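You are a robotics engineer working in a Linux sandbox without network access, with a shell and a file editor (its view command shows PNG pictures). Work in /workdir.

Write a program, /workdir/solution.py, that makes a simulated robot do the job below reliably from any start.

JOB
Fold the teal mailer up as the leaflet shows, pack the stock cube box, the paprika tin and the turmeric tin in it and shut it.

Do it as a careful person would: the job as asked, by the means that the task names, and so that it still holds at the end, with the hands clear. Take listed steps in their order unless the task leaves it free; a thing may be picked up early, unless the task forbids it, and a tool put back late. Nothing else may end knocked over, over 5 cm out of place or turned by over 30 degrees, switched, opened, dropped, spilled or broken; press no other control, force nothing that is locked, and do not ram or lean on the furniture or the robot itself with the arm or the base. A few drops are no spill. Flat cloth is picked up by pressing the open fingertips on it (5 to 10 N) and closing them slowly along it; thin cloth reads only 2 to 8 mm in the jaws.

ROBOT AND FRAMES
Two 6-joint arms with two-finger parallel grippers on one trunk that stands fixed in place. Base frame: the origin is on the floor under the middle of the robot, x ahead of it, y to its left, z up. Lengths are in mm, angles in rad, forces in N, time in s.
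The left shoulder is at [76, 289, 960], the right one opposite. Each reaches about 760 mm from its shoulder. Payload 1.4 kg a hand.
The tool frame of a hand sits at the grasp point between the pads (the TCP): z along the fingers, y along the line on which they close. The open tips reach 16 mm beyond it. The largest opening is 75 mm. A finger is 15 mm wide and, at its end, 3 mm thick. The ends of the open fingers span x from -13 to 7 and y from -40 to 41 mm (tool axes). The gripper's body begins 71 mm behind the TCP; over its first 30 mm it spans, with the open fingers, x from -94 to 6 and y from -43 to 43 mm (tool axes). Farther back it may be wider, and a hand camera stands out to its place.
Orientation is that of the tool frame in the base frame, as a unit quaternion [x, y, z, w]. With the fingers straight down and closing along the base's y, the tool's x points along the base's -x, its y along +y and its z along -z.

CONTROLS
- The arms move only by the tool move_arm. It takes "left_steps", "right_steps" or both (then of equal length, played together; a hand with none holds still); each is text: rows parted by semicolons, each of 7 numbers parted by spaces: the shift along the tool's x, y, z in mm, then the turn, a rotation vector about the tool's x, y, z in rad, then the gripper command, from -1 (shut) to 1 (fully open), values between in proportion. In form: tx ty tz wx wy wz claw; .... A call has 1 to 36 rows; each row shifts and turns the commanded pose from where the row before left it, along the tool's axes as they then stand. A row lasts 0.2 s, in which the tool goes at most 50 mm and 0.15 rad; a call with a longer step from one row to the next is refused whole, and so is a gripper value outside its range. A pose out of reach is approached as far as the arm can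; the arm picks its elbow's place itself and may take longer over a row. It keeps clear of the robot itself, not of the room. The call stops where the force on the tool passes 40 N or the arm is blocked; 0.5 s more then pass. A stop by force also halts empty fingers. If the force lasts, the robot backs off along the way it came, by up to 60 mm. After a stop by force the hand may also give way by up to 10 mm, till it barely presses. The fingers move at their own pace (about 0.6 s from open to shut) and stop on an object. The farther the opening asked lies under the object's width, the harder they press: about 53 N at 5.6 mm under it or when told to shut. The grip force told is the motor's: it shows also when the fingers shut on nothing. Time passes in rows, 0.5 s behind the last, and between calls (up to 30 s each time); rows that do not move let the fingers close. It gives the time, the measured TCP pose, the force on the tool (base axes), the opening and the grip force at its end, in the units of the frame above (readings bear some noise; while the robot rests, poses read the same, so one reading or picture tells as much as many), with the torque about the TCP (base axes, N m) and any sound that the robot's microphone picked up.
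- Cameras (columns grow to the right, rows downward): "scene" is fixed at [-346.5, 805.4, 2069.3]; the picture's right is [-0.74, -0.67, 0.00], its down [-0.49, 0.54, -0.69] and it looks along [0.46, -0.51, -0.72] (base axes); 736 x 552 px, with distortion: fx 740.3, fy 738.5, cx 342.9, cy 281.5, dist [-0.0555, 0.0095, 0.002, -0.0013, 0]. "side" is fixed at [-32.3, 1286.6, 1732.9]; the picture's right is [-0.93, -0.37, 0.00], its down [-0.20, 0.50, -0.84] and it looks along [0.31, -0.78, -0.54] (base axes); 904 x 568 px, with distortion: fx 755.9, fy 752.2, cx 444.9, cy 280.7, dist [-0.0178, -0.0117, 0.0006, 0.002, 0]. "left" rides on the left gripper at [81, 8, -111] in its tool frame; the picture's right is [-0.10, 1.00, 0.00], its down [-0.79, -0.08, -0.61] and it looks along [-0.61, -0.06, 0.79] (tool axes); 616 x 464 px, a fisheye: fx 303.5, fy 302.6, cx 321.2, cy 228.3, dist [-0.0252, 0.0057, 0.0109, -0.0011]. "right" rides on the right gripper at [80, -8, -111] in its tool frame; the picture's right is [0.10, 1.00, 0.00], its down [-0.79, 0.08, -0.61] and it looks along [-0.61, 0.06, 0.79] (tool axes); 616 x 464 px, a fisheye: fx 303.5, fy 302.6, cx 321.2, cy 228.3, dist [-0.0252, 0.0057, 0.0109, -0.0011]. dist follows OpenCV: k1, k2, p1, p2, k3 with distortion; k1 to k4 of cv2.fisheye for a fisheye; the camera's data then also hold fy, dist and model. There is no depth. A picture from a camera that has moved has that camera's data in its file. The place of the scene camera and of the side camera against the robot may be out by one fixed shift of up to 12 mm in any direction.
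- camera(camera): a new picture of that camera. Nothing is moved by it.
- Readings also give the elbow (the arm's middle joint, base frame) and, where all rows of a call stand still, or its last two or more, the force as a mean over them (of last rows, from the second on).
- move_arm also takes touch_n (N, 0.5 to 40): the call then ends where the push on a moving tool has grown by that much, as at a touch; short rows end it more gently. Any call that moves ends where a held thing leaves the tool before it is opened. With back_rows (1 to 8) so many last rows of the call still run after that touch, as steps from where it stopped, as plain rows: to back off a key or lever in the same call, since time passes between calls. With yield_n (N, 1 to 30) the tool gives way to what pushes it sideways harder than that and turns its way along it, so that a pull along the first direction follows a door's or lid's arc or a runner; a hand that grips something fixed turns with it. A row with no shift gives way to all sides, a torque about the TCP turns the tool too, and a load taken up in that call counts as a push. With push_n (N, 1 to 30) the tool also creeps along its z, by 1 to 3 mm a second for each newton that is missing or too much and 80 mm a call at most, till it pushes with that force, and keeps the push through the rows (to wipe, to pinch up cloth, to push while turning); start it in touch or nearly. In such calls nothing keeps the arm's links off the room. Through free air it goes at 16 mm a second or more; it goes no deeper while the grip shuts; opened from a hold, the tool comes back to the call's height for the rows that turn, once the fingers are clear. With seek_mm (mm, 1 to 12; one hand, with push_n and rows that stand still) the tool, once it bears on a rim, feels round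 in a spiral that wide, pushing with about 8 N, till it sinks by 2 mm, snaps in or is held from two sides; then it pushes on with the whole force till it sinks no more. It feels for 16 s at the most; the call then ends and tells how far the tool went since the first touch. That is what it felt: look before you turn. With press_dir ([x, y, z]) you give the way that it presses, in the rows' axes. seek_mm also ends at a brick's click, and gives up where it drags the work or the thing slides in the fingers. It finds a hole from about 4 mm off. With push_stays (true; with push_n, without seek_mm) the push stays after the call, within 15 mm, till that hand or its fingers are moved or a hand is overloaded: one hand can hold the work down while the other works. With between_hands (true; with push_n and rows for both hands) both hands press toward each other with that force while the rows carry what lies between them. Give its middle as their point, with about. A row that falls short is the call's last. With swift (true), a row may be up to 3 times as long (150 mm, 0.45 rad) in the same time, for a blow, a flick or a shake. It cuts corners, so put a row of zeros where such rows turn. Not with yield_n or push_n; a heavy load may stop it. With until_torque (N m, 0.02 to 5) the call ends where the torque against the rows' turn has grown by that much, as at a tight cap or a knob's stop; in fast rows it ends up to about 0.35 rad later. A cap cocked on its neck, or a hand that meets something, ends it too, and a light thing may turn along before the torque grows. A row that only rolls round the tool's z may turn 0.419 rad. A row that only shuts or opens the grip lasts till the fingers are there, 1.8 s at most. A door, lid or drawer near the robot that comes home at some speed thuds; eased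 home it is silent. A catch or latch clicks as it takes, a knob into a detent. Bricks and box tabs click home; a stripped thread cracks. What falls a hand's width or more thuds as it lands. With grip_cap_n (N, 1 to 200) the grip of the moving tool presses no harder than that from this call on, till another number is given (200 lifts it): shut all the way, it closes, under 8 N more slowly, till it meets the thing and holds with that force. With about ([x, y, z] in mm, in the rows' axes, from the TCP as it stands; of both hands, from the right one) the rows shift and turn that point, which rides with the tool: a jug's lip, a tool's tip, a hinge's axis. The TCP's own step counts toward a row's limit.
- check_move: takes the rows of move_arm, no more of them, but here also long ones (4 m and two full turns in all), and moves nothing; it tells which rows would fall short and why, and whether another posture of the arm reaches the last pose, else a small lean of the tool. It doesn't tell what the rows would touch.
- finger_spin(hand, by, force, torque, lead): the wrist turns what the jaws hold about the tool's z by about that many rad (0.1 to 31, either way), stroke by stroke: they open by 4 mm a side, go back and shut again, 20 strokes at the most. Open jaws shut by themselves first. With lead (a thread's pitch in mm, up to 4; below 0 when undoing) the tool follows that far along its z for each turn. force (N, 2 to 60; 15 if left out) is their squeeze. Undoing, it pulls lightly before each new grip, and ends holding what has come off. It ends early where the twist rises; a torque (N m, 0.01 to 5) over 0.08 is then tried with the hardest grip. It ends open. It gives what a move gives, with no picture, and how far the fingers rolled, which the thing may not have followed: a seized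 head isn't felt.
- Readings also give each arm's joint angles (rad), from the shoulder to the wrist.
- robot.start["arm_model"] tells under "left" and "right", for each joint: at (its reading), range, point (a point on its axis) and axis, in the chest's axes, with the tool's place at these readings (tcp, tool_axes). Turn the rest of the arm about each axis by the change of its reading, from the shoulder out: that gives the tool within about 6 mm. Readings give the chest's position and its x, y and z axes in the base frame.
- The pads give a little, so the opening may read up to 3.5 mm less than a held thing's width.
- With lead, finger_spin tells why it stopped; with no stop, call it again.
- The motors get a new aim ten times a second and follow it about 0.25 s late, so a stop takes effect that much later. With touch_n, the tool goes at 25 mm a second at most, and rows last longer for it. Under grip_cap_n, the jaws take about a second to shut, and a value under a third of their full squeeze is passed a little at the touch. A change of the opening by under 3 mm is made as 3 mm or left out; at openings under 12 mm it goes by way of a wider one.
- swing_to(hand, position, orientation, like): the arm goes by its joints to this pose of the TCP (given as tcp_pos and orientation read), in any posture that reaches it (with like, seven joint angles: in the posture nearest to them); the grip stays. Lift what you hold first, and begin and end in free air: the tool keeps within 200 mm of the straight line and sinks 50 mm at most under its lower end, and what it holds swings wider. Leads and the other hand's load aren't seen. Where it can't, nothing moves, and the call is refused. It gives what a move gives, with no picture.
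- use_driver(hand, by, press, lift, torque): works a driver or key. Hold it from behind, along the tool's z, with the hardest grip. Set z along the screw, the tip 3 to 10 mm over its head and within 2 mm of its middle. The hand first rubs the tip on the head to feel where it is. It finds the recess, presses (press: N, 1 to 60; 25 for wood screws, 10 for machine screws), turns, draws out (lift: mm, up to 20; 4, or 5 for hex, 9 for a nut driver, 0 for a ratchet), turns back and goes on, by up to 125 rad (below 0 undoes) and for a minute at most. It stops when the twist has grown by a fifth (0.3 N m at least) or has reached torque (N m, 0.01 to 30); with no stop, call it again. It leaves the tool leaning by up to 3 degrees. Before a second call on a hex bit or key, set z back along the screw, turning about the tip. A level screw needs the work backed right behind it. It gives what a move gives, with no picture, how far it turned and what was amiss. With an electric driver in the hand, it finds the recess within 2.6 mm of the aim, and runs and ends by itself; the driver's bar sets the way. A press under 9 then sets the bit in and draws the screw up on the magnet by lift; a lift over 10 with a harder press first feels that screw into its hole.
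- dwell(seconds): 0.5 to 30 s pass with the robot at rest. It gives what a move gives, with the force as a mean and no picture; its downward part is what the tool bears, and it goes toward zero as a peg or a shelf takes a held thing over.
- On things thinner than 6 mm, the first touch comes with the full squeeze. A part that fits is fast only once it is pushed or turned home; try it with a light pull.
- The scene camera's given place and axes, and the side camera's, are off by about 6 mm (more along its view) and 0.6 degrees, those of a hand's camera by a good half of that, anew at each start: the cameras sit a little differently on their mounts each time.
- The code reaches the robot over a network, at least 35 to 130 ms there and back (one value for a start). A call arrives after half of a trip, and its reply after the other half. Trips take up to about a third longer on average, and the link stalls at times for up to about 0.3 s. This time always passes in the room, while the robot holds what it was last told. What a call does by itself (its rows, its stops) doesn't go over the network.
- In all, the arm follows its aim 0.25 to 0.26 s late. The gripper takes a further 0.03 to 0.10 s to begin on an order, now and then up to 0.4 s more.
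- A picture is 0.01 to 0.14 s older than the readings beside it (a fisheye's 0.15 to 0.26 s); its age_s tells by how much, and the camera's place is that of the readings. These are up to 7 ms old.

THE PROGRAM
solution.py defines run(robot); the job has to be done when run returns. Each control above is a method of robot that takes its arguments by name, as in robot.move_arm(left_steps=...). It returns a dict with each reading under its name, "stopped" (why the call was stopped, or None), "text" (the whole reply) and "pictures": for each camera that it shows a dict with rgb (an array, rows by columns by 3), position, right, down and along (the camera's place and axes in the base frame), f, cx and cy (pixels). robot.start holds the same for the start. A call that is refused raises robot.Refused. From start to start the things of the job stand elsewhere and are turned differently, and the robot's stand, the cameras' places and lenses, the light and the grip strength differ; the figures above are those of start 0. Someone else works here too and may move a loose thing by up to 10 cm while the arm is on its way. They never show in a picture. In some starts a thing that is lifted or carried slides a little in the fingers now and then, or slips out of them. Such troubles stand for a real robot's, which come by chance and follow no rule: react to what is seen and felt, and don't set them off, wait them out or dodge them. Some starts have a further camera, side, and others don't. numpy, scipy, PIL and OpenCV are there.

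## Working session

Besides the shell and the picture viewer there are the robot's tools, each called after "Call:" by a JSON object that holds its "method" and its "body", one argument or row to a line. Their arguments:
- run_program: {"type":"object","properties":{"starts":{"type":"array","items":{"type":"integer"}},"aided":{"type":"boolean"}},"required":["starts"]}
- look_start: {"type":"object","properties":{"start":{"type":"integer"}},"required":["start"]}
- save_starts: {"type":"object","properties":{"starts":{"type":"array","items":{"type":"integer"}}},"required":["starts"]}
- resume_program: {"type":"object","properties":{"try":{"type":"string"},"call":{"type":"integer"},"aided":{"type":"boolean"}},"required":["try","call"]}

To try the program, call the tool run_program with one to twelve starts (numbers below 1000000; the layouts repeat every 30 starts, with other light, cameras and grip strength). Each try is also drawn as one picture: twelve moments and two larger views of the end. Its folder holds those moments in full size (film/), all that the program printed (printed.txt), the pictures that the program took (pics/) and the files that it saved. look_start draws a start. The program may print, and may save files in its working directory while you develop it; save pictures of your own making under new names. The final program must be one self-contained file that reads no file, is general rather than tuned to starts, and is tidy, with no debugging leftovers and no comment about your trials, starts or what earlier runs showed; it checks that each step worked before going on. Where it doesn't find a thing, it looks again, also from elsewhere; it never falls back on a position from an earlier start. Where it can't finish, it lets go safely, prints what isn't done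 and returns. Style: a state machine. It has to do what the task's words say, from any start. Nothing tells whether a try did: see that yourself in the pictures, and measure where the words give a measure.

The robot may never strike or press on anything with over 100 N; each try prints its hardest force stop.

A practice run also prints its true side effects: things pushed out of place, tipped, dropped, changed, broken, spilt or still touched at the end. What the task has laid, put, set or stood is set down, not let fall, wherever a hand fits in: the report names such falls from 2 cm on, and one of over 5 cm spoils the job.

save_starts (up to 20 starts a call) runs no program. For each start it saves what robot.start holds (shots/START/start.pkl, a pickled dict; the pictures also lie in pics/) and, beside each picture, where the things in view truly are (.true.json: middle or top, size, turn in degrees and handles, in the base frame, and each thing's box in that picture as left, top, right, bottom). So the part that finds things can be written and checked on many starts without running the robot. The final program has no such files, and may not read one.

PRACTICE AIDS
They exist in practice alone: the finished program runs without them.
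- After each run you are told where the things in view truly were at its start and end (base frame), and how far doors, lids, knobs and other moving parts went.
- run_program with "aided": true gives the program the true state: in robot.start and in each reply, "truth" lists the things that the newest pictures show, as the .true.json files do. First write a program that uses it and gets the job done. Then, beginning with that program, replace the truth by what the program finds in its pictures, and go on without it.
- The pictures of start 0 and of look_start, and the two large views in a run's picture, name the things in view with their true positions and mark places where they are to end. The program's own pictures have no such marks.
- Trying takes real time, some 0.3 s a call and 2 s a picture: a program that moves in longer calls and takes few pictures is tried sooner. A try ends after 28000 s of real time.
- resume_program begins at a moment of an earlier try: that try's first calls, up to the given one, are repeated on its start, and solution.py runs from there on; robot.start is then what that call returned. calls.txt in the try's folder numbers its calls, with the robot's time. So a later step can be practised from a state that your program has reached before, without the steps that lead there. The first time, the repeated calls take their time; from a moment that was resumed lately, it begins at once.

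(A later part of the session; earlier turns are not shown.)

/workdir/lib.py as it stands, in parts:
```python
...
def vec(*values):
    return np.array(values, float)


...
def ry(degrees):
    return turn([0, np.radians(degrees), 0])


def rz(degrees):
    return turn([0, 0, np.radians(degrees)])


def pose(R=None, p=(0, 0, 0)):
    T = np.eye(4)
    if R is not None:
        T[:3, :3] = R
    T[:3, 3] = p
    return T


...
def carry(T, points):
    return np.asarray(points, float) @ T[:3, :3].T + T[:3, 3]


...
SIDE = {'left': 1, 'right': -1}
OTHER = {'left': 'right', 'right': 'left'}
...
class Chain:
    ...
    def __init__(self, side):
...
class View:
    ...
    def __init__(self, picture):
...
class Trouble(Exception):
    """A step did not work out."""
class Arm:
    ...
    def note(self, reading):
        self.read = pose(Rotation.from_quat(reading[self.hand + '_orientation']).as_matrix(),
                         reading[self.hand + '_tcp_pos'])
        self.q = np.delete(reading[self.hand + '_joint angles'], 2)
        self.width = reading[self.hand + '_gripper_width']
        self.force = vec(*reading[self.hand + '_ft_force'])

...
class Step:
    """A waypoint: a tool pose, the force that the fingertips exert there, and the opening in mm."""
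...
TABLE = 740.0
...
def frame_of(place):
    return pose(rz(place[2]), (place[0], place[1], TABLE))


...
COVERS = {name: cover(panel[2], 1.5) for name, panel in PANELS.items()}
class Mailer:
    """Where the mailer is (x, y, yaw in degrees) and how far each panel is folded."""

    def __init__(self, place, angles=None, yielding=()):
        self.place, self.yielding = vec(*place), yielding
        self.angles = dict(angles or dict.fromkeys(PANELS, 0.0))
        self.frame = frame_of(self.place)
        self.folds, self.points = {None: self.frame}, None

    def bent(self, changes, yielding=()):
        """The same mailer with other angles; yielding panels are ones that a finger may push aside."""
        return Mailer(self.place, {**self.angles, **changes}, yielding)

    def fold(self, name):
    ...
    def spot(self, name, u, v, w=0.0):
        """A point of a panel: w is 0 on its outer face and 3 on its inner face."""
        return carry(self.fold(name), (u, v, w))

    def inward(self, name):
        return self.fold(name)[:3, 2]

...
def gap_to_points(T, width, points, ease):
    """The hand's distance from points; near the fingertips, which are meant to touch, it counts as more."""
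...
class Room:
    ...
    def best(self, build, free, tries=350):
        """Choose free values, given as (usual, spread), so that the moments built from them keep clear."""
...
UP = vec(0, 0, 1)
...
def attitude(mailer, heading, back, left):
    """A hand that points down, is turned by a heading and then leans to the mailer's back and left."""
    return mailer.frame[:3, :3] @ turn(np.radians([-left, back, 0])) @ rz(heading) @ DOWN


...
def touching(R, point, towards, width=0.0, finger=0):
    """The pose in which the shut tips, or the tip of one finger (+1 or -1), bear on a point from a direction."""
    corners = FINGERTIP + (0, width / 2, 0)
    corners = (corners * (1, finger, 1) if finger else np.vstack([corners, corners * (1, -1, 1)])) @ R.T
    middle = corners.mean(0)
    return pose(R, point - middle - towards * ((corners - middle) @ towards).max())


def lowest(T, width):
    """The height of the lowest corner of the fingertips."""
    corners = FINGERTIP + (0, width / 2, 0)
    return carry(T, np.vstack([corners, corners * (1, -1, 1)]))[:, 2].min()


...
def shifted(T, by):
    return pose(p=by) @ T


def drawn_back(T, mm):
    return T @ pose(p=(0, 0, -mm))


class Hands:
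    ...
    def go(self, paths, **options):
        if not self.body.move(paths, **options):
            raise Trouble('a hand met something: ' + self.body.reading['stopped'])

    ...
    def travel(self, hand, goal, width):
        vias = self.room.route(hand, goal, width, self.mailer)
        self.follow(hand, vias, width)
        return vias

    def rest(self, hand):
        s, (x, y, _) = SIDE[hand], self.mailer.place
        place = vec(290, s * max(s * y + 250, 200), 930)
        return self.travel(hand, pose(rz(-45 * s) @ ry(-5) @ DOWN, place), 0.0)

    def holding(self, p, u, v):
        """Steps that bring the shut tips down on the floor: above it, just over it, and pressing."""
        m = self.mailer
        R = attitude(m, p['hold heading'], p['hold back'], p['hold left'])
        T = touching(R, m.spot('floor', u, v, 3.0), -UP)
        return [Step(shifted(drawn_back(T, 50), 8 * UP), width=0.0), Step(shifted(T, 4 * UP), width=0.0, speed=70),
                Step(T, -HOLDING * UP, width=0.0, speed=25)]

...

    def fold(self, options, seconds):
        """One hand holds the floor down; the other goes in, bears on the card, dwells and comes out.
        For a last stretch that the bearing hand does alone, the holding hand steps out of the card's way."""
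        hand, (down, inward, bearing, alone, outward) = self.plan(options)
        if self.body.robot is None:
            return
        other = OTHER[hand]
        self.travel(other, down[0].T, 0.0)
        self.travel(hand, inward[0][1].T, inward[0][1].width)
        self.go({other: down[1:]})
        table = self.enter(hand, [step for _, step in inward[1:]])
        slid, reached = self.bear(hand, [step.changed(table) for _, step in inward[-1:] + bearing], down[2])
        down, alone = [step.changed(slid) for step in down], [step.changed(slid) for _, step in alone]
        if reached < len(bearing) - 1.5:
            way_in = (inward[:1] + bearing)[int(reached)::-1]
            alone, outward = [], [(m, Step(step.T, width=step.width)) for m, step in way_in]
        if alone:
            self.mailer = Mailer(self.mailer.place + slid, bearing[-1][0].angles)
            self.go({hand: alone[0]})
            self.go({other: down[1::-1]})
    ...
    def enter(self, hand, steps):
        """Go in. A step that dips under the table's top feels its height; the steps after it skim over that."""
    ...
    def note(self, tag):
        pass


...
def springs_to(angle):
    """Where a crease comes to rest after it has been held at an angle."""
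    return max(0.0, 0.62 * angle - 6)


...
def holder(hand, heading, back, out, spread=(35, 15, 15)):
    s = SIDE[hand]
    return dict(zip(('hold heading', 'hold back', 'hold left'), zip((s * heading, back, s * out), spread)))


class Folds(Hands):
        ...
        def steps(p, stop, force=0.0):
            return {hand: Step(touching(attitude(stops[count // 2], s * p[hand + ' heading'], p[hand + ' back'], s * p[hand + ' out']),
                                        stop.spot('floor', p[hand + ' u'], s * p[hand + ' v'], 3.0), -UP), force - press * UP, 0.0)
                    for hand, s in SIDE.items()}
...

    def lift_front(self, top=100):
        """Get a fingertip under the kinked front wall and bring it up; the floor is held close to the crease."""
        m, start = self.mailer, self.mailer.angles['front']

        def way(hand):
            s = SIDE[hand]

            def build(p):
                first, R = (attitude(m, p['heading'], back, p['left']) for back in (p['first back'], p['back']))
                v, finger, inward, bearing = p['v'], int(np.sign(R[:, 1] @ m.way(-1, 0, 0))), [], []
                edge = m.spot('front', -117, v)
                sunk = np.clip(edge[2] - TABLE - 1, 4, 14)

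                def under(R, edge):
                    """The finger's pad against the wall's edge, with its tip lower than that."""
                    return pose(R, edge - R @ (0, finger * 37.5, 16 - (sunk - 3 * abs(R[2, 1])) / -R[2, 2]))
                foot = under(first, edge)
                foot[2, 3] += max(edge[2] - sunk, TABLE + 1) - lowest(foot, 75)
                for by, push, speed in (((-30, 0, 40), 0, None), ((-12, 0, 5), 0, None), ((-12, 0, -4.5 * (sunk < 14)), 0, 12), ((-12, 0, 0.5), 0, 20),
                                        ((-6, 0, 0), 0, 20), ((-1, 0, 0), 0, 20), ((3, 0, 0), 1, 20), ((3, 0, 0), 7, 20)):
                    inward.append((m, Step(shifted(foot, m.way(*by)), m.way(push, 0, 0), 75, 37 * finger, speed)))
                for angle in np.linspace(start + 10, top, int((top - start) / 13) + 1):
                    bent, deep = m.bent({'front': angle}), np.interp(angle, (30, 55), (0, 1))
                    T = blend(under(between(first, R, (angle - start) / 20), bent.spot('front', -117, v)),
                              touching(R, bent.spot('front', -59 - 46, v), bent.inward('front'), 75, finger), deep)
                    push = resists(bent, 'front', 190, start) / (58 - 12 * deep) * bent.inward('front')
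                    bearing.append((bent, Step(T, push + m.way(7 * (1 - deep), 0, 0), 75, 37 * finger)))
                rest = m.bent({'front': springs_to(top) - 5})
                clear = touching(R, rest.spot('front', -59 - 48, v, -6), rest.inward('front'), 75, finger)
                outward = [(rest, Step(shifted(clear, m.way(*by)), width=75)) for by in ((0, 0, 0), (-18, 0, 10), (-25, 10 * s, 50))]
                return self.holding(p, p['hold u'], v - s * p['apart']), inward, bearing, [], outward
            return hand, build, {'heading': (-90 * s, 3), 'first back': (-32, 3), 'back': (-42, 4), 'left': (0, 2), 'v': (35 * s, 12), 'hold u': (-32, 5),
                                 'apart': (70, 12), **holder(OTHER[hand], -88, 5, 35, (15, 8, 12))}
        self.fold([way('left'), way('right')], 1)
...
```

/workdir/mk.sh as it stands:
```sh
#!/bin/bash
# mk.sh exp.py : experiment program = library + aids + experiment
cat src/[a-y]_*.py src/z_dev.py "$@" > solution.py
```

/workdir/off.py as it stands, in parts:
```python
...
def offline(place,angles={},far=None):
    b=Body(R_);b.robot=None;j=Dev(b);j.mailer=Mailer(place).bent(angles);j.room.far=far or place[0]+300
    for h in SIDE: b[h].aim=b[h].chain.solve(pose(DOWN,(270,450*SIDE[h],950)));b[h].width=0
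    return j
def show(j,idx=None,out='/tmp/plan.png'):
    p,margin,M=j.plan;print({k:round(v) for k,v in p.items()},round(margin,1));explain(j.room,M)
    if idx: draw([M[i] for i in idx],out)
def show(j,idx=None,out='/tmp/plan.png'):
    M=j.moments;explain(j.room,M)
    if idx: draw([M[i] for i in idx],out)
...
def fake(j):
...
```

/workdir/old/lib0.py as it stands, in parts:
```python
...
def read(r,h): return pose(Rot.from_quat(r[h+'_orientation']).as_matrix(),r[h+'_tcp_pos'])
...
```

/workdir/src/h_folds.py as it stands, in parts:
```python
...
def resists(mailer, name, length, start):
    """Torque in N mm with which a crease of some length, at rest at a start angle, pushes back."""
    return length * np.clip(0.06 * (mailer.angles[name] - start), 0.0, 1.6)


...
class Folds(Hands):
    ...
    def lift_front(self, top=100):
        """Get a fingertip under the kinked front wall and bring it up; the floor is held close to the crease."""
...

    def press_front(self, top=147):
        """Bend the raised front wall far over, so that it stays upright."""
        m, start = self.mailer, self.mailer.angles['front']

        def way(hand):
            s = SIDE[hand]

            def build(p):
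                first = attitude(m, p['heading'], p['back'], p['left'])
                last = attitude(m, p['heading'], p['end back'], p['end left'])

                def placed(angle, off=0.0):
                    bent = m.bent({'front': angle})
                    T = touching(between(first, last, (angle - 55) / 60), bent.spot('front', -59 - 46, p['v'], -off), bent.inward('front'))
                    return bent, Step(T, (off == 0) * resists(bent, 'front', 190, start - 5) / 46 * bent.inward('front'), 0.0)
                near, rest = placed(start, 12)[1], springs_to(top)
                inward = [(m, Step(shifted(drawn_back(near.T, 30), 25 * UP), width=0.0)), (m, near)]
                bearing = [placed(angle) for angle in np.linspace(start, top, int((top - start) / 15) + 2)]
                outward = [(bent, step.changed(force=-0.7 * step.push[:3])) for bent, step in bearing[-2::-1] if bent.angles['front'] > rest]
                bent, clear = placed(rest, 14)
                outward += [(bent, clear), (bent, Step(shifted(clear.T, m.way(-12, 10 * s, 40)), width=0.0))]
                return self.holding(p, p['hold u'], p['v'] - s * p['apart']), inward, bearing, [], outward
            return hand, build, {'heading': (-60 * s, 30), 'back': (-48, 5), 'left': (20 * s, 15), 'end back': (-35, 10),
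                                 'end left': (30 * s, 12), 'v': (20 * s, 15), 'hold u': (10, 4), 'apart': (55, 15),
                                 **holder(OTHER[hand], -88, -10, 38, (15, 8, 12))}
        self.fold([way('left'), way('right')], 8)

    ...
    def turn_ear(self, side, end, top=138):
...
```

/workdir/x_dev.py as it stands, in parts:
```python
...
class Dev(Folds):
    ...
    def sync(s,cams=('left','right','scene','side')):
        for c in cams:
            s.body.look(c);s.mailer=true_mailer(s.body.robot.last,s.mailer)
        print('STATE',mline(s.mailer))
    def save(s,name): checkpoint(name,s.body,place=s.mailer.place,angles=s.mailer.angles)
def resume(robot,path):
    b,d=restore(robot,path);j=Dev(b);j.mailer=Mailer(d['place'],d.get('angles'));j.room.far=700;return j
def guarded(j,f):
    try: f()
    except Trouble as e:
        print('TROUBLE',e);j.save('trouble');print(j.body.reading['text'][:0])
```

Call:
{"method": "resume_program", "body": {
  "try": "049_start11",
  "call": 109,
  "aided": true
}}

```text
start 11: the program ran to its end; ended at 252 s after 48 calls; force stops 0; side effects: none; picture: runs/061_start11/film.png
truly, at the start (base frame, mm): teal mailer middle [364.0, 84.0, 741.0], turned -96.0 degrees; stock cube box middle [683.0, -249.0, 762.0], turned -71.0 degrees; teal mailer inside top [368.0, 84.0, 743.0], turned -96.0 degrees; paprika tin middle [603.0, -277.0, 762.0], turned -71.0 degrees; turmeric tin middle [523.0, -305.0, 762.0], turned -71.0 degrees; teal mailer front wall middle [277.0, 93.0, 741.0], turned to 0.0 degrees (shut 90.0, open 0.0); teal mailer right front ear middle [265.0, -27.0, 741.0], turned to -0.0 degrees (shut 90.0, open 0.0); teal mailer right outer wall middle [351.0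, -43.0, 741.0], turned to -0.0 degrees (shut 90.0, open 0.0); teal mailer right wall top middle [347.0, -75.0, 741.0], turned to 0.0 degrees (shut 90.0, open 0.0); teal mailer right inner wall middle [344.0, -107.0, 741.0], turned to 0.0 degrees (shut 90.0, open 0.0); teal mailer left front ear middle [290.0, 214.0, 741.0], turned to -0.0 degrees (shut 90.0, open 0.0); teal mailer back wall middle [452.0, 75.0, 741.0], turned to -0.0 degrees (shut 90.0, open 0.0); teal mailer right back ear middle [437.0, -45.0, 741.0], turned to 0.0 degrees (shut 90.0, open 0.0); teal mailer left outer wall middle [377.0, 211.0, 741.0], turned to -0.0 degrees (shut 90.0, open 0.0); teal mailer left wall top middle [381.0, 243.0, 741.0], turned to 0.0 degrees (shut 90.0, open 0.0); teal mailer left back ear middle [463.0, 195.0, 741.0], turned to 0.0 degrees (shut 90.0, open 0.0)
truly, at the end (base frame, mm): teal mailer middle [432.0, 84.0, 741.0], turned -98.0 degrees; stock cube box middle [683.0, -249.0, 762.0], turned -71.0 degrees; teal mailer inside top [436.0, 84.0, 743.0], turned -98.0 degrees; paprika tin middle [603.0, -277.0, 762.0], turned -71.0 degrees; turmeric tin middle [523.0, -305.0, 762.0], turned -71.0 degrees; teal mailer right outer wall middle [415.0, -42.0, 742.0], turned to 0.0 degrees (shut 90.0, open 0.0); teal mailer left outer wall middle [449.0, 211.0, 742.0], turned to 0.0 degrees (shut 90.0, open 0.0); teal mailer left front ear middle [362.0, 216.0, 744.0], turned to 0.0 degrees (shut 90.0, open 0.0); teal mailer right back ear middle [490.0, -41.0, 769.0], turned to -32.6 degrees (shut 90.0, open 0.0); teal mailer right lid wing middle [480.0, -31.0, 858.0], turned to 0.1 degrees (shut 90.0, open 0.0); teal mailer right wall top middle [411.0, -74.0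, 742.0], turned to -0.0 degrees (shut 90.0, open 0.0); teal mailer left wall top middle [453.0, 243.0, 742.0], turned to 0.0 degrees (shut 90.0, open 0.0); teal mailer left lid wing middle [501.0, 183.0, 858.0], turned to 19.3 degrees (shut 90.0, open 0.0); teal mailer right front ear middle [330.0, -24.0, 744.0], turned to -0.0 degrees (shut 90.0, open 0.0); teal mailer left back ear middle [520.0, 191.0, 769.0], turned to -31.0 degrees (shut 90.0, open 0.0); teal mailer right inner wall middle [407.0, -106.0, 742.0], turned to -0.0 degrees (shut 90.0, open 0.0)
truly, parts that move: teal mailer front wall turns from 90 (shut) to 0 (open) degrees: 0 at the start, 0 to 4.9 on the way, 4.9 at the end; teal mailer right front ear turns from 90 (shut) to 0 (open) degrees: -0 at the start, -0 to -0 on the way, -0 at the end; teal mailer right outer wall turns from 90 (shut) to 0 (open) degrees: -0 at the start, -0 to 0.6 on the way, 0 at the end; teal mailer right wall top turns from 90 (shut) to 0 (open) degrees: 0 at the start, 0 to 0 on the way, -0 at the end; teal mailer right inner wall turns from 90 (shut) to 0 (open) degrees: 0 at the start, 0 to 0 on the way, -0 at the end; teal mailer left front ear turns from 90 (shut) to 0 (open) degrees: -0 at the start, -0 to -0 on the way, 0 at the end; teal mailer back wall turns from 90 (shut) to 0 (open) degrees: -0 at the start, -0.1 to 156.3 on the way, 88.3 at the end; teal mailer right back ear turns from 90 (shut) to 0 (open) degrees: 0 at the start, -59.5 to 0.1 on the way, -32.6 at the end
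  plan left 7.5 low lean=55 lean=68 skew=-20 roll=-2 end lean=43 end skew=8 hold u=7 apart=18 hold heading=95 hold back=-50 hold left=-11 M(366,94,-10) F=5 B=85 eLB=-6 wL=25 
  1.0 lag[5 6 2] P[0 -2 0] H14 s0 M(366,94,-11) B=84 eRB=-6 
  2.0 lag[5 15 1] P[0 -3 0] H15 s0 
  3.0 lag[2 -6 7] P[-2 1 -1] H15 s0 B=90 
  4.0 lag[2 1 -1] P[-3 0 1] H15 s1 B=101 
  5.0 lag[8 3 2] P[-4 0 -1] H15 s0 B=118 
  6.0 lag[11 3 0] P[-3 1 -2] H14 s0 B=130 
  let go B=136 lid=-3 wL=19 
  1.0 lag[9 4 -1] P[-1 0 -10] H-1 s0 M(366,94,-10) B=141 eLB=-9 
  2.0 lag[4 4 -6] P[0 1 -13] H-2 s0 B=144 eLB=-15 
  3.0 lag[1 5 -12] P[1 1 -16] H-2 s0 B=146 eLB=-20 
  3.0 lag[2 4 -11] P[0 1 -18] H-2 s0 B=148 eLB=-25 
  3.0 lag[3 3 -10] P[1 2 -19] H-1 s0 B=149 eLB=-29 
  3.0 lag[3 3 -10] P[1 2 -20] H-3 s0 B=150 eLB=-33 
  3.0 lag[4 3 -9] P[1 2 -21] H-2 s0 B=151 eLB=-38 eRB=-38 
  3.0 lag[4 3 -8] P[1 2 -21] H-2 s0 B=153 eLB=-43 eRB=-43 
  3.0 lag[5 3 -6] P[1 2 -21] H0 s0 B=155 eLB=-51 eRB=-51 
  held B=156 eLB=-56 eRB=-60 
  1.0 lag[9 4 -0] P[0 0 -4] H-1 s0 B=152 eLB=-51 eRB=-52 
  2.0 lag[6 0 1] P[1 1 -3] H0 s0 M(371,96,-11) B=143 eLB=-31 
  2.9 lag[5 0 -1] P[1 0 -3] H-1 s0 M(371,97,-12) B=132 
  3.0 lag[4 0 -2] P[2 0 -3] H-1 s0 B=130 
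  back 
STATE (370.9,97.0,-11.6) F=5 B=94 flap=-1 eLB=-31 eRB=-33 wL=19
CHECKPOINT back call 144
  plan drag 8.8 left heading=-64 left back=-20 left out=32 left u=-11 left v=66 right heading=-72 right back=-16 right out=23 right u=-9 right v=70 B=94 
  lag {'left': array([0.7, -1.6, 0 ]), 'right': array([7.2, -0.9, 0 ])} M(389,93,-11) B=91 eRB=-33 
  lag {'left': array([-0.3, -0.3, 0 ]), 'right': array([2.4, 0 , 0 ])} M(411,89,-9) B=89 
  lag {'left': array([-0.7, -1.9, 0 ]), 'right': array([-0.7, 0.2, 0 ])} M(432,84,-8) B=88 
  lag {'left': array([-0.6, -0.5, 0 ]), 'right': array([-1.6, 0 , 0 ])} 
  lag {'left': array([-0.6, -0.6, 0 ]), 'right': array([-1.1, 0.6, 0 ])} 
STATE (432.2,84.5,-7.6) F=5 B=88 flap=-1 eLB=-31 eRB=-33 wL=19
CHECKPOINT moved call 157
```

```bash
cd /workdir; python3 - <<'E'
s=open('src/h_folds.py').read()
s=s.replace("def press_front(self, top=147):","def press_front(self, top=158):")
s=s.replace("""                    return bent, Step(T, (off == 0) * resists(bent, 'front', 190, start - 5) / 46 * bent.inward('front'), 0.0)
""","""                    push = resists(bent, 'front', 190, start - 5) / 46 * bent.inward('front')
                    push = push * np.interp(angle, (120, top), (1, 0.3)) - np.interp(angle, (120, 140, top), (0, 7, 14)) * UP
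                    return bent, Step(T, (off == 0) * push, 0.0)
""")
s=s.replace("bent.spot('front', -59 - 46, p['v'], -off)","bent.spot('front', -59 - np.interp(angle, (110, top), (46, 50)), p['v'], -off)")
open('src/h_folds.py','w').write(s)
E
cat > e.py <<'E'
def run(robot):
    j=resume(robot,'061_start11/ck_moved.pkl')
    def f():
        j.lift_front();j.sync();j.save('lift')
        j.press_front();j.sync();j.save('front')
        n=j.note;j.note=lambda t:n(t) if t[:4] in('plan','held') else None
        for side,end in product(('left','right'),('front','back')):
            j.turn_ear(side,end);j.sync(['left','right','side'])
        j.rest('left');j.rest('right');j.sync();j.save('ears')
    guarded(j,f)
E
./mk.sh x_dev.py e.py
```

```text
(no output)
```

Call:
{"method": "resume_program", "body": {
  "try": "061_start11",
  "call": 157,
  "aided": true
}}

```text
start 11: the program ran to its end; ended at 501 s after 130 calls; force stops 0; side effects: none; picture: runs/062_start11/film.png
truly, at the start (base frame, mm): teal mailer middle [364.0, 84.0, 741.0], turned -96.0 degrees; stock cube box middle [683.0, -249.0, 762.0], turned -71.0 degrees; teal mailer inside top [368.0, 84.0, 743.0], turned -96.0 degrees; paprika tin middle [603.0, -277.0, 762.0], turned -71.0 degrees; turmeric tin middle [523.0, -305.0, 762.0], turned -71.0 degrees; teal mailer front wall middle [277.0, 93.0, 741.0], turned to 0.0 degrees (shut 90.0, open 0.0); teal mailer right front ear middle [265.0, -27.0, 741.0], turned to -0.0 degrees (shut 90.0, open 0.0); teal mailer right outer wall middle [351.0, -43.0, 741.0], turned to -0.0 degrees (shut 90.0, open 0.0); teal mailer right wall top middle [347.0, -75.0, 741.0], turned to 0.0 degrees (shut 90.0, open 0.0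); teal mailer right inner wall middle [344.0, -107.0, 741.0], turned to 0.0 degrees (shut 90.0, open 0.0); teal mailer left front ear middle [290.0, 214.0, 741.0], turned to -0.0 degrees (shut 90.0, open 0.0); teal mailer back wall middle [452.0, 75.0, 741.0], turned to -0.0 degrees (shut 90.0, open 0.0); teal mailer right back ear middle [437.0, -45.0, 741.0], turned to 0.0 degrees (shut 90.0, open 0.0); teal mailer left outer wall middle [377.0, 211.0, 741.0], turned to -0.0 degrees (shut 90.0, open 0.0); teal mailer left wall top middle [381.0, 243.0, 741.0], turned to 0.0 degrees (shut 90.0, open 0.0); teal mailer left back ear middle [463.0, 195.0, 741.0], turned to 0.0 degrees (shut 90.0, open 0.0)
truly, at the end (base frame, mm): teal mailer middle [446.0, 88.0, 741.0], turned -102.0 degrees; stock cube box middle [683.0, -249.0, 762.0], turned -71.0 degrees; teal mailer inside top [450.0, 88.0, 743.0], turned -102.0 degrees; paprika tin middle [603.0, -277.0, 762.0], turned -71.0 degrees; turmeric tin middle [523.0, -305.0, 762.0], turned -71.0 degrees; teal mailer left front ear middle [387.0, 225.0, 744.0], turned to 0.1 degrees (shut 90.0, open 0.0); teal mailer right inner wall middle [406.0, -99.0, 742.0], turned to -0.0 degrees (shut 90.0, open 0.0); teal mailer right wall top middle [412.0, -68.0, 742.0], turned to -0.0 degrees (shut 90.0, open 0.0); teal mailer right front ear middle [336.0, -12.0, 744.0], turned to -0.3 degrees (shut 90.0, open 0.0); teal mailer right lid wing middle [494.0, -33.0, 857.0], turned to 0.1 degrees (shut 90.0, open 0.0); teal mailer left inner wall middle [487.0, 276.0, 742.0], turned to -0.0 degrees (shut 90.0, open 0.0); teal mailer left wall top middle [480.0, 245.0, 742.0], turned to -0.0 degrees (shut 90.0, open 0.0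); teal mailer right outer wall middle [419.0, -36.0, 742.0], turned to 0.1 degrees (shut 90.0, open 0.0); teal mailer left outer wall middle [473.0, 213.0, 742.0], turned to 0.0 degrees (shut 90.0, open 0.0); teal mailer left lid wing middle [533.0, 179.0, 858.0], turned to 19.4 degrees (shut 90.0, open 0.0); teal mailer right back ear middle [461.0, -17.0, 772.0], turned to 80.0 degrees (shut 90.0, open 0.0)
truly, parts that move: teal mailer front wall turns from 90 (shut) to 0 (open) degrees: 0 at the start, 0 to 21 on the way, 4.9 at the end; teal mailer right front ear turns from 90 (shut) to 0 (open) degrees: -0 at the start, -0.3 to -0 on the way, -0.3 at the end; teal mailer right outer wall turns from 90 (shut) to 0 (open) degrees: -0 at the start, -0 to 0.1 on the way, 0.1 at the end; teal mailer right wall top turns from 90 (shut) to 0 (open) degrees: 0 at the start, 0 to 0 on the way, -0 at the end; teal mailer right inner wall turns from 90 (shut) to 0 (open) degrees: 0 at the start, 0 to 0 on the way, -0 at the end; teal mailer left front ear turns from 90 (shut) to 0 (open) degrees: -0 at the start, -0.3 to 0.1 on the way, 0.1 at the end; teal mailer back wall turns from 90 (shut) to 0 (open) degrees: -0 at the start, -0 to 156.3 on the way, 83.4 at the end; teal mailer right back ear turns from 90 (shut) to 0 (open) degrees: 0 at the start, -59.5 to 80 on the way, 80 at the end
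heading=-89 first back=-34 back=-41 left=2 v=20 hold u=-26 apart=82 hold heading=81 hold back=5 hold left=-45 M(432,84,-8) eLB=-31 eRB=-33 wL=19 
  enter h1.9 table 0.7 off[-2 1 1] F-3 M(432,85,-8) F=5 B=88 
  enter h0.5 table 0.7 off[-1 0 0] F1 
  enter h0.6 table 0.7 off[-4 0 0] F4 
  enter h0.4 table 0.7 off[-6 0 -0] F3 
  enter h2.9 table 0.7 off[0 7 2] F0 M(438,85,-10) F=10 
  1.0 lag[-14 3 -3] P[8 0 2] H14 s13 F=21 
  2.0 lag[-23 7 -26] P[7 0 4] H14 s10 M(439,85,-10) F=5 
  3.0 lag[-6 -2 -16] P[3 1 4] H14 s7 
  4.0 lag[-5 0 -7] P[0 1 3] H16 s7 
  5.0 lag[-1 -1 -2] P[0 1 1] H14 s7 
  6.0 lag[-3 -1 -2] P[1 0 -0] H15 s7 
  7.0 lag[-3 0 -2] P[2 0 -0] H15 s7 
  8.0 lag[-1 -1 -0] P[2 0 -1] H15 s7 
  held 
STATE (438.4,84.9,-10.1) F=5 B=88 flap=-1 eLB=-31 eRB=-33 wL=19
CHECKPOINT lift call 182
  plan right 1.5 heading=79 back=-45 left=-15 end back=-28 end left=-39 v=-14 hold u=15 apart=71 hold heading=-93 hold back=-11 hold left=36 
  1.0 lag[-3 -5 -8] P[0 0 1] H15 s1 F=4 
  2.0 lag[-8 -1 -12] P[1 -1 3] H17 s1 M(439,84,-10) F=5 
  3.0 lag[-11 -1 -14] P[2 -1 4] H16 s1 
  4.0 lag[-8 2 -6] P[1 -1 2] H14 s1 
  5.0 lag[-5 0 -6] P[1 0 1] H15 s1 
  6.0 lag[-5 4 -3] P[1 0 0] H15 s1 
  7.0 lag[-5 3 -2] P[1 0 0] H16 s1 
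  8.0 lag[-4 2 0] P[1 1 -1] H14 s1 
  9.0 lag[-3 5 2] P[1 1 -1] H15 s1 
  10.0 lag[9 8 17] P[0 1 -5] H14 s1 
  11.0 lag[11 15 27] P[1 2 -7] H15 s0 
  12.0 lag[14 11 19] P[3 3 -10] H17 s1 
  held 
STATE (438.7,84.6,-10.5) F=5 B=88 flap=-1 eLB=-31 eRB=-33 wL=19
CHECKPOINT front call 205
  plan left 2.8 lean=42 skew=28 roll=6 end lean=49 end skew=9 height=24 hold u=-3 apart=35 hold heading=84 hold back=-7 hold left=-14 
  held eRB=-32 
STATE (439.0,84.4,-10.2) F=5 B=88 flap=-1 eLB=-31 eRB=-32 wL=19
  plan left 0.4 lean=62 skew=-18 roll=0 end lean=62 end skew=-33 height=27 hold u=-6 apart=48 hold heading=66 hold back=-19 hold left=-15 
  held B=86 eLB=-32 
STATE (439.1,84.6,-10.5) F=5 B=86 flap=-1 eLB=-32 eRB=-32 wL=19
  plan right 3.4 lean=37 skew=22 roll=-8 end lean=42 end skew=15 height=22 hold u=1 apart=31 hold heading=-69 hold back=-18 hold left=29 
  held M(446,89,-12) B=85 
STATE (445.7,88.8,-12.4) F=5 B=85 flap=-1 eLB=-32 eRB=-32 wL=19
  plan right 7.7 lean=48 skew=16 roll=7 end lean=52 end skew=-40 height=24 hold u=-5 apart=29 hold heading=-94 hold back=-13 hold left=24 
  held M(446,88,-12) B=83 
STATE (445.9,88.4,-12.0) F=5 B=83 flap=-1 eLB=-32 eRB=80 wL=19
STATE (446.1,88.3,-12.2) F=5 B=83 flap=-1 eLB=-32 eRB=80 wL=19
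CHECKPOINT ears call 287
```

```bash
cd /workdir; cp -r src old/src_ctx6; python3 - <<'E'
s=open('src/e_model.py').read()
s=s.replace('''    def __init__(self, place, angles=None, yielding=()):
        self.place, self.yielding = vec(*place), yielding
''','''    def __init__(self, place, angles=None, yielding=(), raised=np.eye(4)):
        self.place, self.yielding, self.raised = vec(*place), yielding, raised
''').replace("self.frame = frame_of(self.place)\n","self.frame = frame_of(self.place) @ raised\n")
s=s.replace('''        return Mailer(self.place, {**self.angles, **changes}, yielding)
''','''        return Mailer(self.place, {**self.angles, **changes}, yielding, self.raised)

    def hoisted(self, lift, tilt=0.0, place=None):
        """The same mailer off the table, with its front tilted up about the back crease."""
        raised = pose(ry(tilt), (59, 0, lift)) @ pose(p=(-59, 0, 0))
        return Mailer(self.place if place is None else place, self.angles, (), raised)
''')
open('src/e_model.py','w').write(s)

s=open('src/g_hands.py').read()
s=s.replace('''def lowest(T, width):''','''def beneath(T, mailer, name):
    """The pose of a shut hand, lowered away from a panel till the panel's edge just lies on the fingers."""
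    points = carry(mailer.fold(name), COVERS[name] - (0, 0, 1.5))
    for _ in range(12):
        gap = gap_to_points(T, 0.0, points, 0.0)
        if gap > -0.3:
            break
        T = shifted(T, 1.1 * gap * mailer.inward(name))
    return T


def lowest(T, width):''')
s=s.replace('''    def fold(self, options, seconds):
        """One hand holds''','''    def grips(self, hands, mailers, beside={}):
        """The hand that takes the upright flap best, and its poses: over the flap, then holding it in each pose of the mailer."""
        found = []
        for hand, way in product(hands, (1, -1)):
            def build(p):
                grip = pose(rz(p['lean']) @ np.array([[0, 0, -1], [-way, 0, 0], [0, way, 0]]), (261, p['v'], 1.5))
                poses = [m.fold('flap') @ grip for m in mailers]
                return [(m, {hand: Step(T, width=75.0), **beside}) for m, T in
                        zip(mailers[:1] + mailers + mailers[-1:], [drawn_back(poses[0], 55), *poses, drawn_back(poses[-1], 55)])]
            p, margin = self.room.best(build, {'lean': (25 * SIDE[hand], 25), 'v': (15 * SIDE[hand], 25)}, 120)
            found.append((min(margin, 10) - abs(p['v']) / 30 - len(found) / 100, hand, build(p), p))
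        margin, hand, self.moments, p = max(found)
        self.note(f'plan grip {hand} {margin:.1f} {np.round(list(p.values()))}')
        return hand, [steps[hand].T for _, steps in self.moments]

    def take(self, hand, above, at):
        self.travel(hand, above, 75.0)
        self.go({hand: [Step(at), *[Step(at, width=w) for w in (50, 30, 15, 0, 0, 0)]]}, speed=70)
        self.note(f'took w{self.body[hand].width:.1f}')
        if not 0.7 < self.body[hand].width < 6:
            raise Trouble('the flap is not between the fingers')

    def release(self, hand, at, above):
        self.go({hand: [Step(at), Step(at), *[Step(at, width=w) for w in (15, 40, 75, 75)], Step(above, speed=90)]}, speed=30, spin=0.2)

    def carry_to(self, place):
        """Take the mailer by its flap to another place."""
        m = self.mailer
        way = [m.hoisted(14, 2, m.place + t * (place - m.place)) for t in (0, 0.5, 1)]
        hand, poses = self.grips(SIDE, [m, *way, m.hoisted(0, 0, place)])
        if self.body.robot is not None:
            self.take(hand, *poses[:2])
            self.go({hand: poses[2:-2]}, speed=60, spin=0.25)
            self.note('carried')
            self.release(hand, *poses[-2:])
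        self.mailer = Mailer(place, m.angles)

    def slip_under(self, hand, steps, lifted, resting):
        """The other hand lifts the mailer by its flap, so that this one can go under a panel that lay flat."""
        other, (above, at, up, down, away) = self.grips([OTHER[hand]], [self.mailer, lifted, resting], {hand: steps[-1]})
        self.travel(hand, steps[0].T, 0.0)
        self.take(other, above, at)
        self.go({other: up}, speed=40, spin=0.2)
        self.note('hoisted')
        self.go({hand: steps[1:]}, speed=60)
        self.note('under')
        self.release(other, down, away)
        self.note('released')

    def fold(self, options, seconds, hoist=None):
        """One hand holds''')
s=s.replace('''        self.travel(other, down[0].T, 0.0)
        self.travel(hand, inward[0][1].T, inward[0][1].width)
        self.go({other: down[1:]})
        table = self.enter(hand, [step for _, step in inward[1:]])
''','''        table = 0.0
        if hoist:
            self.slip_under(hand, [step for _, step in inward], *hoist)
            self.travel(other, down[0].T, 0.0)
            self.go({other: down[1:]}, speed=40)
            self.note('pressed')
        else:
            self.travel(other, down[0].T, 0.0)
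            self.travel(hand, inward[0][1].T, inward[0][1].width)
            self.go({other: down[1:]})
            table = self.enter(hand, [step for _, step in inward[1:]])
''')
open('src/g_hands.py','w').write(s)

s=open('src/h_folds.py').read()
a=s.index("    def lift_front(");b=s.index("    def press_front(")
s=s[:a]+'''    def lift_front(self, top=100):
        """Get the fingers under the front wall and bring it up; the floor is held close to the crease."""
        m = self.mailer

        def way(hand):
            s = SIDE[hand]

            def build(p):
                R, bearing = attitude(m, p['heading'], p['back'], p['left']), []
                for angle in np.linspace(24, top, 7):
                    bent = m.bent({'front': angle}, ('front',))
                    point = bent.spot('front', -59 - np.interp(angle, (40, top), (39, 46)), p['v'])
                    push = resists(bent, 'front', 190, 0) / np.interp(angle, (45, 60), (58, 44)) * bent.inward('front')
                    bearing.append((bent, Step(beneath(touching(R, point, bent.inward('front')), bent, 'front'), push, 0.0)))
                T = bearing[0][1].T
                T = shifted(T, max(0, TABLE + 5 - lowest(T, 0.0)) * UP)
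                inward = [(m.bent({}, ('front',)), Step(shifted(T, m.way(*by)), width=0.0)) for by in ((-34, 0, 30), (-28, 0, 0), (0, 0, 0))]
                rest = m.bent({'front': springs_to(top) - 5}, ('front',))
                clear = touching(R, rest.spot('front', -59 - 48, p['v'], -8), rest.inward('front'))
                outward = [(rest, Step(shifted(clear, m.way(*by)), width=0.0)) for by in ((0, 0, 0), (-15, 0, 10), (-20, 10 * s, 45))]
                return self.holding(p, p['hold u'], p['v'] - s * p['apart']), inward, bearing, [], outward
            return hand, build, {'heading': (-70 * s, 30), 'back': (-47, 4), 'left': (15 * s, 15), 'v': (25 * s, 12), 'hold u': (-26, 5),
                                 'apart': (70, 12), **holder(OTHER[hand], -88, 5, 35, (15, 8, 12))}
        self.fold([way('left'), way('right')], 1, (m.hoisted(8, 10), m.hoisted(-1, 7.5)))

'''+s[b:]
open('src/h_folds.py','w').write(s)
E
cat src/[a-y]_*.py > lib.py; cat > /tmp/t.py <<'E'
exec(open('off.py').read())
A={'back':90,'left wing':19,'left back ear':-31,'right back ear':-32}
for pl in((440,85,0),(470,85,0),(470,0,0),(470,170,0)):
    j=offline(pl,A,700);t=time.time();j.lift_front();show(j);print(time.time()-t)
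j=offline((371,97,-12),A,700);j.carry_to(vec(470,85,0));show(j)
j=fake(offline((470,85,0),A,700));j.lift_front();show(j,[1,2])
E
python3 /tmp/t.py
```

```text
   plan right 5.4 heading=73 back=-42 left=-13 v=-33 hold u=-25 apart=73 hold heading=-71 hold back=-8 hold left=41
   1 r:trunk=6
   9 l:card=5
10.619626760482788
   plan left 6.8 heading=-80 back=-49 left=7 v=32 hold u=-32 apart=66 hold heading=93 hold back=0 hold left=-35
   1 l:trunk=7
   9 arms=7
4.250679016113281
   plan left 3.9 heading=-70 back=-48 left=15 v=14 hold u=-24 apart=84 hold heading=92 hold back=2 hold left=-37
   1 r:card=7
   2 r:card=7
   3 l:table=7 r:card=7
   4 r:card=7
   5 r:card=7
   6 r:card=7
   7 r:card=7
   8 r:card=4
   9 r:card=4
   10 r:card=7
   11 r:card=7
12.190406560897827
   plan left 7.6 heading=-92 back=-45 left=2 v=39 hold u=-32 apart=73 hold heading=97 hold back=2 hold left=-35
   9 arms=8
2.0977118015289307
   plan grip left 8.9 [38. 32.]
   plan left 6.8 heading=-80 back=-49 left=7 v=32 hold u=-32 apart=66 hold heading=93 hold back=0 hold left=-35
   plan grip right -2.6 [-71. -40.]Traceback (most recent call last):
  File "/tmp/t.py", line 6, in <module>
    j=fake(offline((470,85,0),A,700));j.lift_front();show(j,[1,2])
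                                      ~~~~~~~~~~~~^^
  File "<string>", line 1168, in lift_front
  File "<string>", line 972, in fold
  File "<string>", line 955, in slip_under
  File "<string>", line 934, in take
Trouble: the flap is not between the fingers
```

```bash
cd /workdir; python3 - <<'E'
s=open('src/g_hands.py').read()
a=s.index("    def grips(");b=s.index("    def take(")
s=s[:a]+'''    def grips(self, hands, mailers, beside={}):
        """The hand that best takes the upright lid by its flap or a wing, and its poses:
        clear of the card, then holding it in each pose of the mailer, then clear again."""
        found = []
        for by_wing, hand, way in product((False, True), hands, (1, -1)):
            s = SIDE[hand]
            name, u, free = (f'{hand} wing', 190, {'lean': (65, 20), 'v': (116, 1)}) if by_wing else ('flap', 261, {'lean': (25, 25), 'v': (15, 22)})

            def build(p):
                grip = pose(rz(s * p['lean']) @ np.array([[0, 0, -1], [-way, 0, 0], [0, way, 0]]), (u, s * p['v'], 1.5))
                poses = [m.fold(name) @ grip for m in mailers]
                return [(m, {hand: Step(T, width=60.0), **beside}) for m, T in
                        zip(mailers[:1] + mailers + mailers[-1:], [drawn_back(poses[0], 55), *poses, drawn_back(poses[-1], 55)])]
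            p, margin = self.room.best(build, free, 100)
            found.append((min(margin, 8) - p['v'] / 40 - len(found) / 100, hand, build(p), p))
            if margin > 8:
                break
        margin, hand, self.moments, p = max(found)
        self.note(f'plan grip {hand} {margin:.1f} {np.round(list(p.values()))}')
        return hand, [steps[hand].T for _, steps in self.moments]

'''+s[b:]
s=s.replace("self.travel(hand, above, 75.0)\n        self.go({hand: [Step(at), *[Step(at, width=w) for w in (50, 30, 15, 0, 0, 0)]]}","self.travel(hand, above, 60.0)\n        self.go({hand: [Step(at), *[Step(at, width=w) for w in (40, 25, 12, 0, 0, 0)]]}")
s=s.replace("for w in (15, 40, 75, 75)]","for w in (15, 40, 60, 60)]")
s=s.replace("if not 0.7 < self.body[hand].width < 6:\n            raise Trouble('the flap is not between the fingers')","if self.body[hand].width > 6:\n            raise Trouble('the fingers did not shut on the card')")
open('src/g_hands.py','w').write(s)
E
cat src/[a-y]_*.py > lib.py; cat > /tmp/t.py <<'E'
exec(open('off.py').read())
A={'back':90,'left wing':19,'left back ear':-31,'right back ear':-32}
j=fake(offline((371,97,-12),A,700));j.carry_to(vec(460,85,0));show(j)
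j.lift_front();show(j,[2])
E
python3 /tmp/t.py
```

```text
   plan grip left 7.2 [30. 33.]
   plan left 4.9 heading=-87 back=-44 left=8 v=27 hold u=-29 apart=71 hold heading=97 hold back=1 hold left=-32
   plan grip right -1.1 [69. 35.]
   2 l:card=-0
   3 l:card=2
   4 l:card=2
```

View /tmp/plan.png

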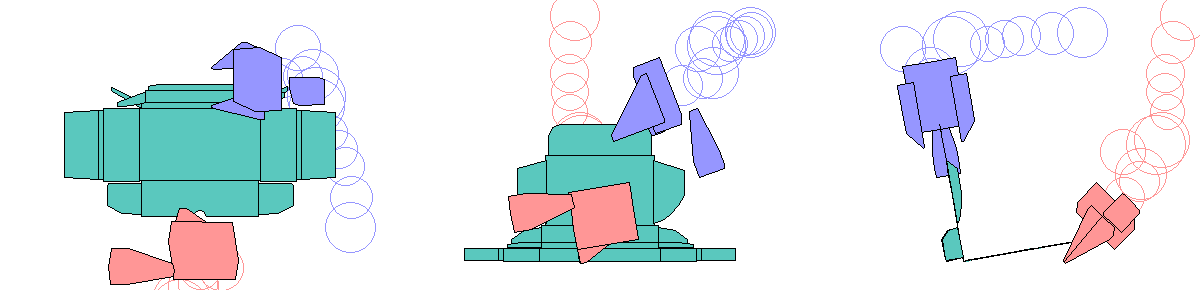

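```bash
cd /workdir; python3 - <<'E'
s=open('src/e_model.py').read()
s=s.replace("self.angles, (), raised)","self.angles, self.yielding, raised)")
open('src/e_model.py','w').write(s)
s=open('src/g_hands.py').read()
s=s.replace('''    def slip_under(self, hand, steps, lifted, resting):''','''    def slip_under(self, hand, inward, lifted, resting):''')
s=s.replace('''        other, (above, at, up, down, away) = self.grips([OTHER[hand]], [self.mailer, lifted, resting], {hand: steps[-1]})
''','''        m, steps = inward[0][0], [step for _, step in inward]
        other, (above, at, up, down, away) = self.grips([OTHER[hand]], [m, m.hoisted(*lifted), m.hoisted(*resting)], {hand: steps[-1]})
''')
s=s.replace("self.slip_under(hand, [step for _, step in inward], *hoist)","self.slip_under(hand, inward, *hoist)")
open('src/g_hands.py','w').write(s)
s=open('src/h_folds.py').read()
s=s.replace("(m.hoisted(8, 10), m.hoisted(-1, 7.5))","((8, 10), (-1, 7.5))")
open('src/h_folds.py','w').write(s)
E
cat > e.py <<'E'
def run(robot):
    j=resume(robot,'061_start11/ck_back.pkl')
    def f():
        j.carry_to(vec(462,85,0));j.sync();j.save('moved')
        j.lift_front();j.sync();j.save('lift')
        j.press_front();j.sync();j.save('front')
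    guarded(j,f)
E
./mk.sh x_dev.py e.py
```

```text
(no output)
```

Call:
{"method": "resume_program", "body": {
  "try": "061_start11",
  "call": 144,
  "aided": true
}}

```text
start 11: the program ran to its end; ended at 350 s after 54 calls; force stops 0; side effects: none; picture: runs/063_start11/film.png
truly, at the start (base frame, mm): teal mailer middle [364.0, 84.0, 741.0], turned -96.0 degrees; stock cube box middle [683.0, -249.0, 762.0], turned -71.0 degrees; teal mailer inside top [368.0, 84.0, 743.0], turned -96.0 degrees; paprika tin middle [603.0, -277.0, 762.0], turned -71.0 degrees; turmeric tin middle [523.0, -305.0, 762.0], turned -71.0 degrees; teal mailer front wall middle [277.0, 93.0, 741.0], turned to 0.0 degrees (shut 90.0, open 0.0); teal mailer right front ear middle [265.0, -27.0, 741.0], turned to -0.0 degrees (shut 90.0, open 0.0); teal mailer right outer wall middle [351.0, -43.0, 741.0], turned to -0.0 degrees (shut 90.0, open 0.0); teal mailer right wall top middle [347.0, -75.0, 741.0], turned to 0.0 degrees (shut 90.0, open 0.0); teal mailer right inner wall middle [344.0, -107.0, 741.0], turned to 0.0 degrees (shut 90.0, open 0.0); teal mailer left front ear middle [290.0, 214.0, 741.0], turned to -0.0 degrees (shut 90.0, open 0.0); teal mailer back wall middle [452.0, 75.0, 741.0], turned to -0.0 degrees (shut 90.0, open 0.0); teal mailer right back ear middle [437.0, -45.0, 741.0], turned to 0.0 degrees (shut 90.0, open 0.0); teal mailer left outer wall middle [377.0, 211.0, 741.0], turned to -0.0 degrees (shut 90.0, open 0.0); teal mailer left wall top middle [381.0, 243.0, 741.0], turned to 0.0 degrees (shut 90.0, open 0.0); teal mailer left back ear middle [463.0, 195.0, 741.0], turned to 0.0 degrees (shut 90.0, open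 0.0)
truly, at the end (base frame, mm): teal mailer middle [469.0, 88.0, 741.0], turned -91.0 degrees; stock cube box middle [683.0, -249.0, 762.0], turned -71.0 degrees; teal mailer inside top [473.0, 88.0, 743.0], turned -91.0 degrees; paprika tin middle [603.0, -277.0, 762.0], turned -71.0 degrees; turmeric tin middle [523.0, -305.0, 762.0], turned -71.0 degrees; teal mailer left outer wall middle [471.0, 216.0, 742.0], turned to 0.1 degrees (shut 90.0, open 0.0); teal mailer left lid wing middle [533.0, 195.0, 858.0], turned to 19.9 degrees (shut 90.0, open 0.0); teal mailer left back ear middle [545.0, 205.0, 768.0], turned to -31.0 degrees (shut 90.0, open 0.0); teal mailer left wall top middle [471.0, 248.0, 742.0], turned to -0.0 degrees (shut 90.0, open 0.0); teal mailer front wall middle [382.0, 89.0, 744.0], turned to 4.2 degrees (shut 90.0, open 0.0); teal mailer left inner wall middle [471.0, 280.0, 742.0], turned to -0.0 degrees (shut 90.0, open 0.0); teal mailer left front ear middle [384.0, 210.0, 744.0], turned to 0.0 degrees (shut 90.0, open 0.0); teal mailer back wall middle [531.0, 88.0, 771.0], turned to 85.3 degrees (shut 90.0, open 0.0); teal mailer lid middle [539.0, 88.0, 856.0], turned to -1.0 degrees (shut 90.0, open 0.0); teal mailer right front ear middle [381.0, -32.0, 744.0], turned to 0.7 degrees (shut 90.0, open 0.0); teal mailer right outer wall middle [468.0, -39.0, 742.0], turned to 0.3 degrees (shut 90.0, open 0.0)
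truly, parts that move: teal mailer front wall turns from 90 (shut) to 0 (open) degrees: 0 at the start, 0 to 4.9 on the way, 4.2 at the end; teal mailer right front ear turns from 90 (shut) to 0 (open) degrees: -0 at the start, -0 to 0.7 on the way, 0.7 at the end; teal mailer right outer wall turns from 90 (shut) to 0 (open) degrees: -0 at the start, -0 to 0.9 on the way, 0.3 at the end; teal mailer right wall top turns from 90 (shut) to 0 (open) degrees: 0 at the start, 0 to 0 on the way, -0 at the end; teal mailer right inner wall turns from 90 (shut) to 0 (open) degrees: 0 at the start, 0 to 0 on the way, 0 at the end; teal mailer left front ear turns from 90 (shut) to 0 (open) degrees: -0 at the start, -0 to -0 on the way, 0 at the end; teal mailer back wall turns from 90 (shut) to 0 (open) degrees: -0 at the start, -0 to 156.3 on the way, 85.3 at the end; teal mailer right back ear turns from 90 (shut) to 0 (open) degrees: 0 at the start, -59.5 to 0 on the way, -32.6 at the end
  plan grip left 7.6 [25 15] M(371,97,-12) F=5 B=94 eLB=-31 wL=19 
  took w2.3 
  carried M(458,88,748,0,t5) B=86 
STATE (456.3,85.9,-0.2) F=5 B=92 eLB=-31 eRB=-33 wL=19
CHECKPOINT moved call 152
  plan right 4.8 heading=61 back=-49 left=-8 v=-12 hold u=-22 apart=87 hold heading=-79 hold back=1 hold left=35 M(457,86,0) B=92 
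  plan grip left 5.1 [65 116] 
  took w2.3 M(457,87,742,0) B=91 
  hoisted M(458,89,747,0,t3) B=79 
  under M(465,90,747,0,t4) F=4 B=82 lid=-2 wL=20 
  released M(467,88,742,-1,t1) F=3 
  pressed M(468,88,-1) B=85 
  1.0 lag[-11 -3 -18] P[2 0 4] H16 s0 M(469,89,-1) F=4 
  1.2 lag[-10 -3 -14] P[1 0 2] H15 s1 
  2.2 lag[-6 1 -4] P[0 -1 1] H15 s1 
  3.2 lag[-5 4 -2] P[1 0 1] H15 s1 
  4.2 lag[-8 1 -9] P[2 0 1] H15 s1 
  5.2 lag[-6 1 -5] P[1 0 0] H14 s1 
  6.2 lag[-4 2 -2] P[1 0 -0] H14 s1 
  7.0 lag[-2 4 5] P[2 1 -2] H16 s1 
  held 
STATE (468.7,88.7,-0.6) F=4 B=85 lid=-1 eRF=1 eLB=-31 eRB=-33 wL=20
CHECKPOINT lift call 175
  plan right 2.6 heading=100 back=-47 left=-12 end back=-33 end left=-38 v=-3 hold u=15 apart=69 hold heading=-79 hold back=-11 hold left=35 
  1.0 lag[-2 0 -5] P[0 0 1] H15 s1 
  2.0 lag[-7 -2 -14] P[1 0 4] H16 s1 
  3.0 lag[-11 -3 -17] P[2 0 3] H15 s1 
  4.0 lag[-7 1 -7] P[1 -1 1] H16 s0 M(469,88,-1) 
  5.0 lag[-4 4 -3] P[1 0 1] H15 s1 
  6.0 lag[-5 1 -4] P[1 0 0] H15 s1 
  7.0 lag[-3 3 -0] P[1 0 -0] H14 s1 
  8.0 lag[-4 2 -0] P[2 1 -1] H14 s1 
  9.0 lag[0 4 2] P[1 1 -1] H16 s1 
  10.0 lag[13 10 22] P[1 1 -5] H15 s0 
  11.0 lag[12 13 27] P[2 2 -7] H15 s1 
  12.0 lag[8 7 19] P[3 3 -10] H16 s1 
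  held 
STATE (468.8,88.5,-0.8) F=4 B=85 lid=-1 eRF=1 eLB=-31 eRB=-33 wL=20
CHECKPOINT front call 198
```

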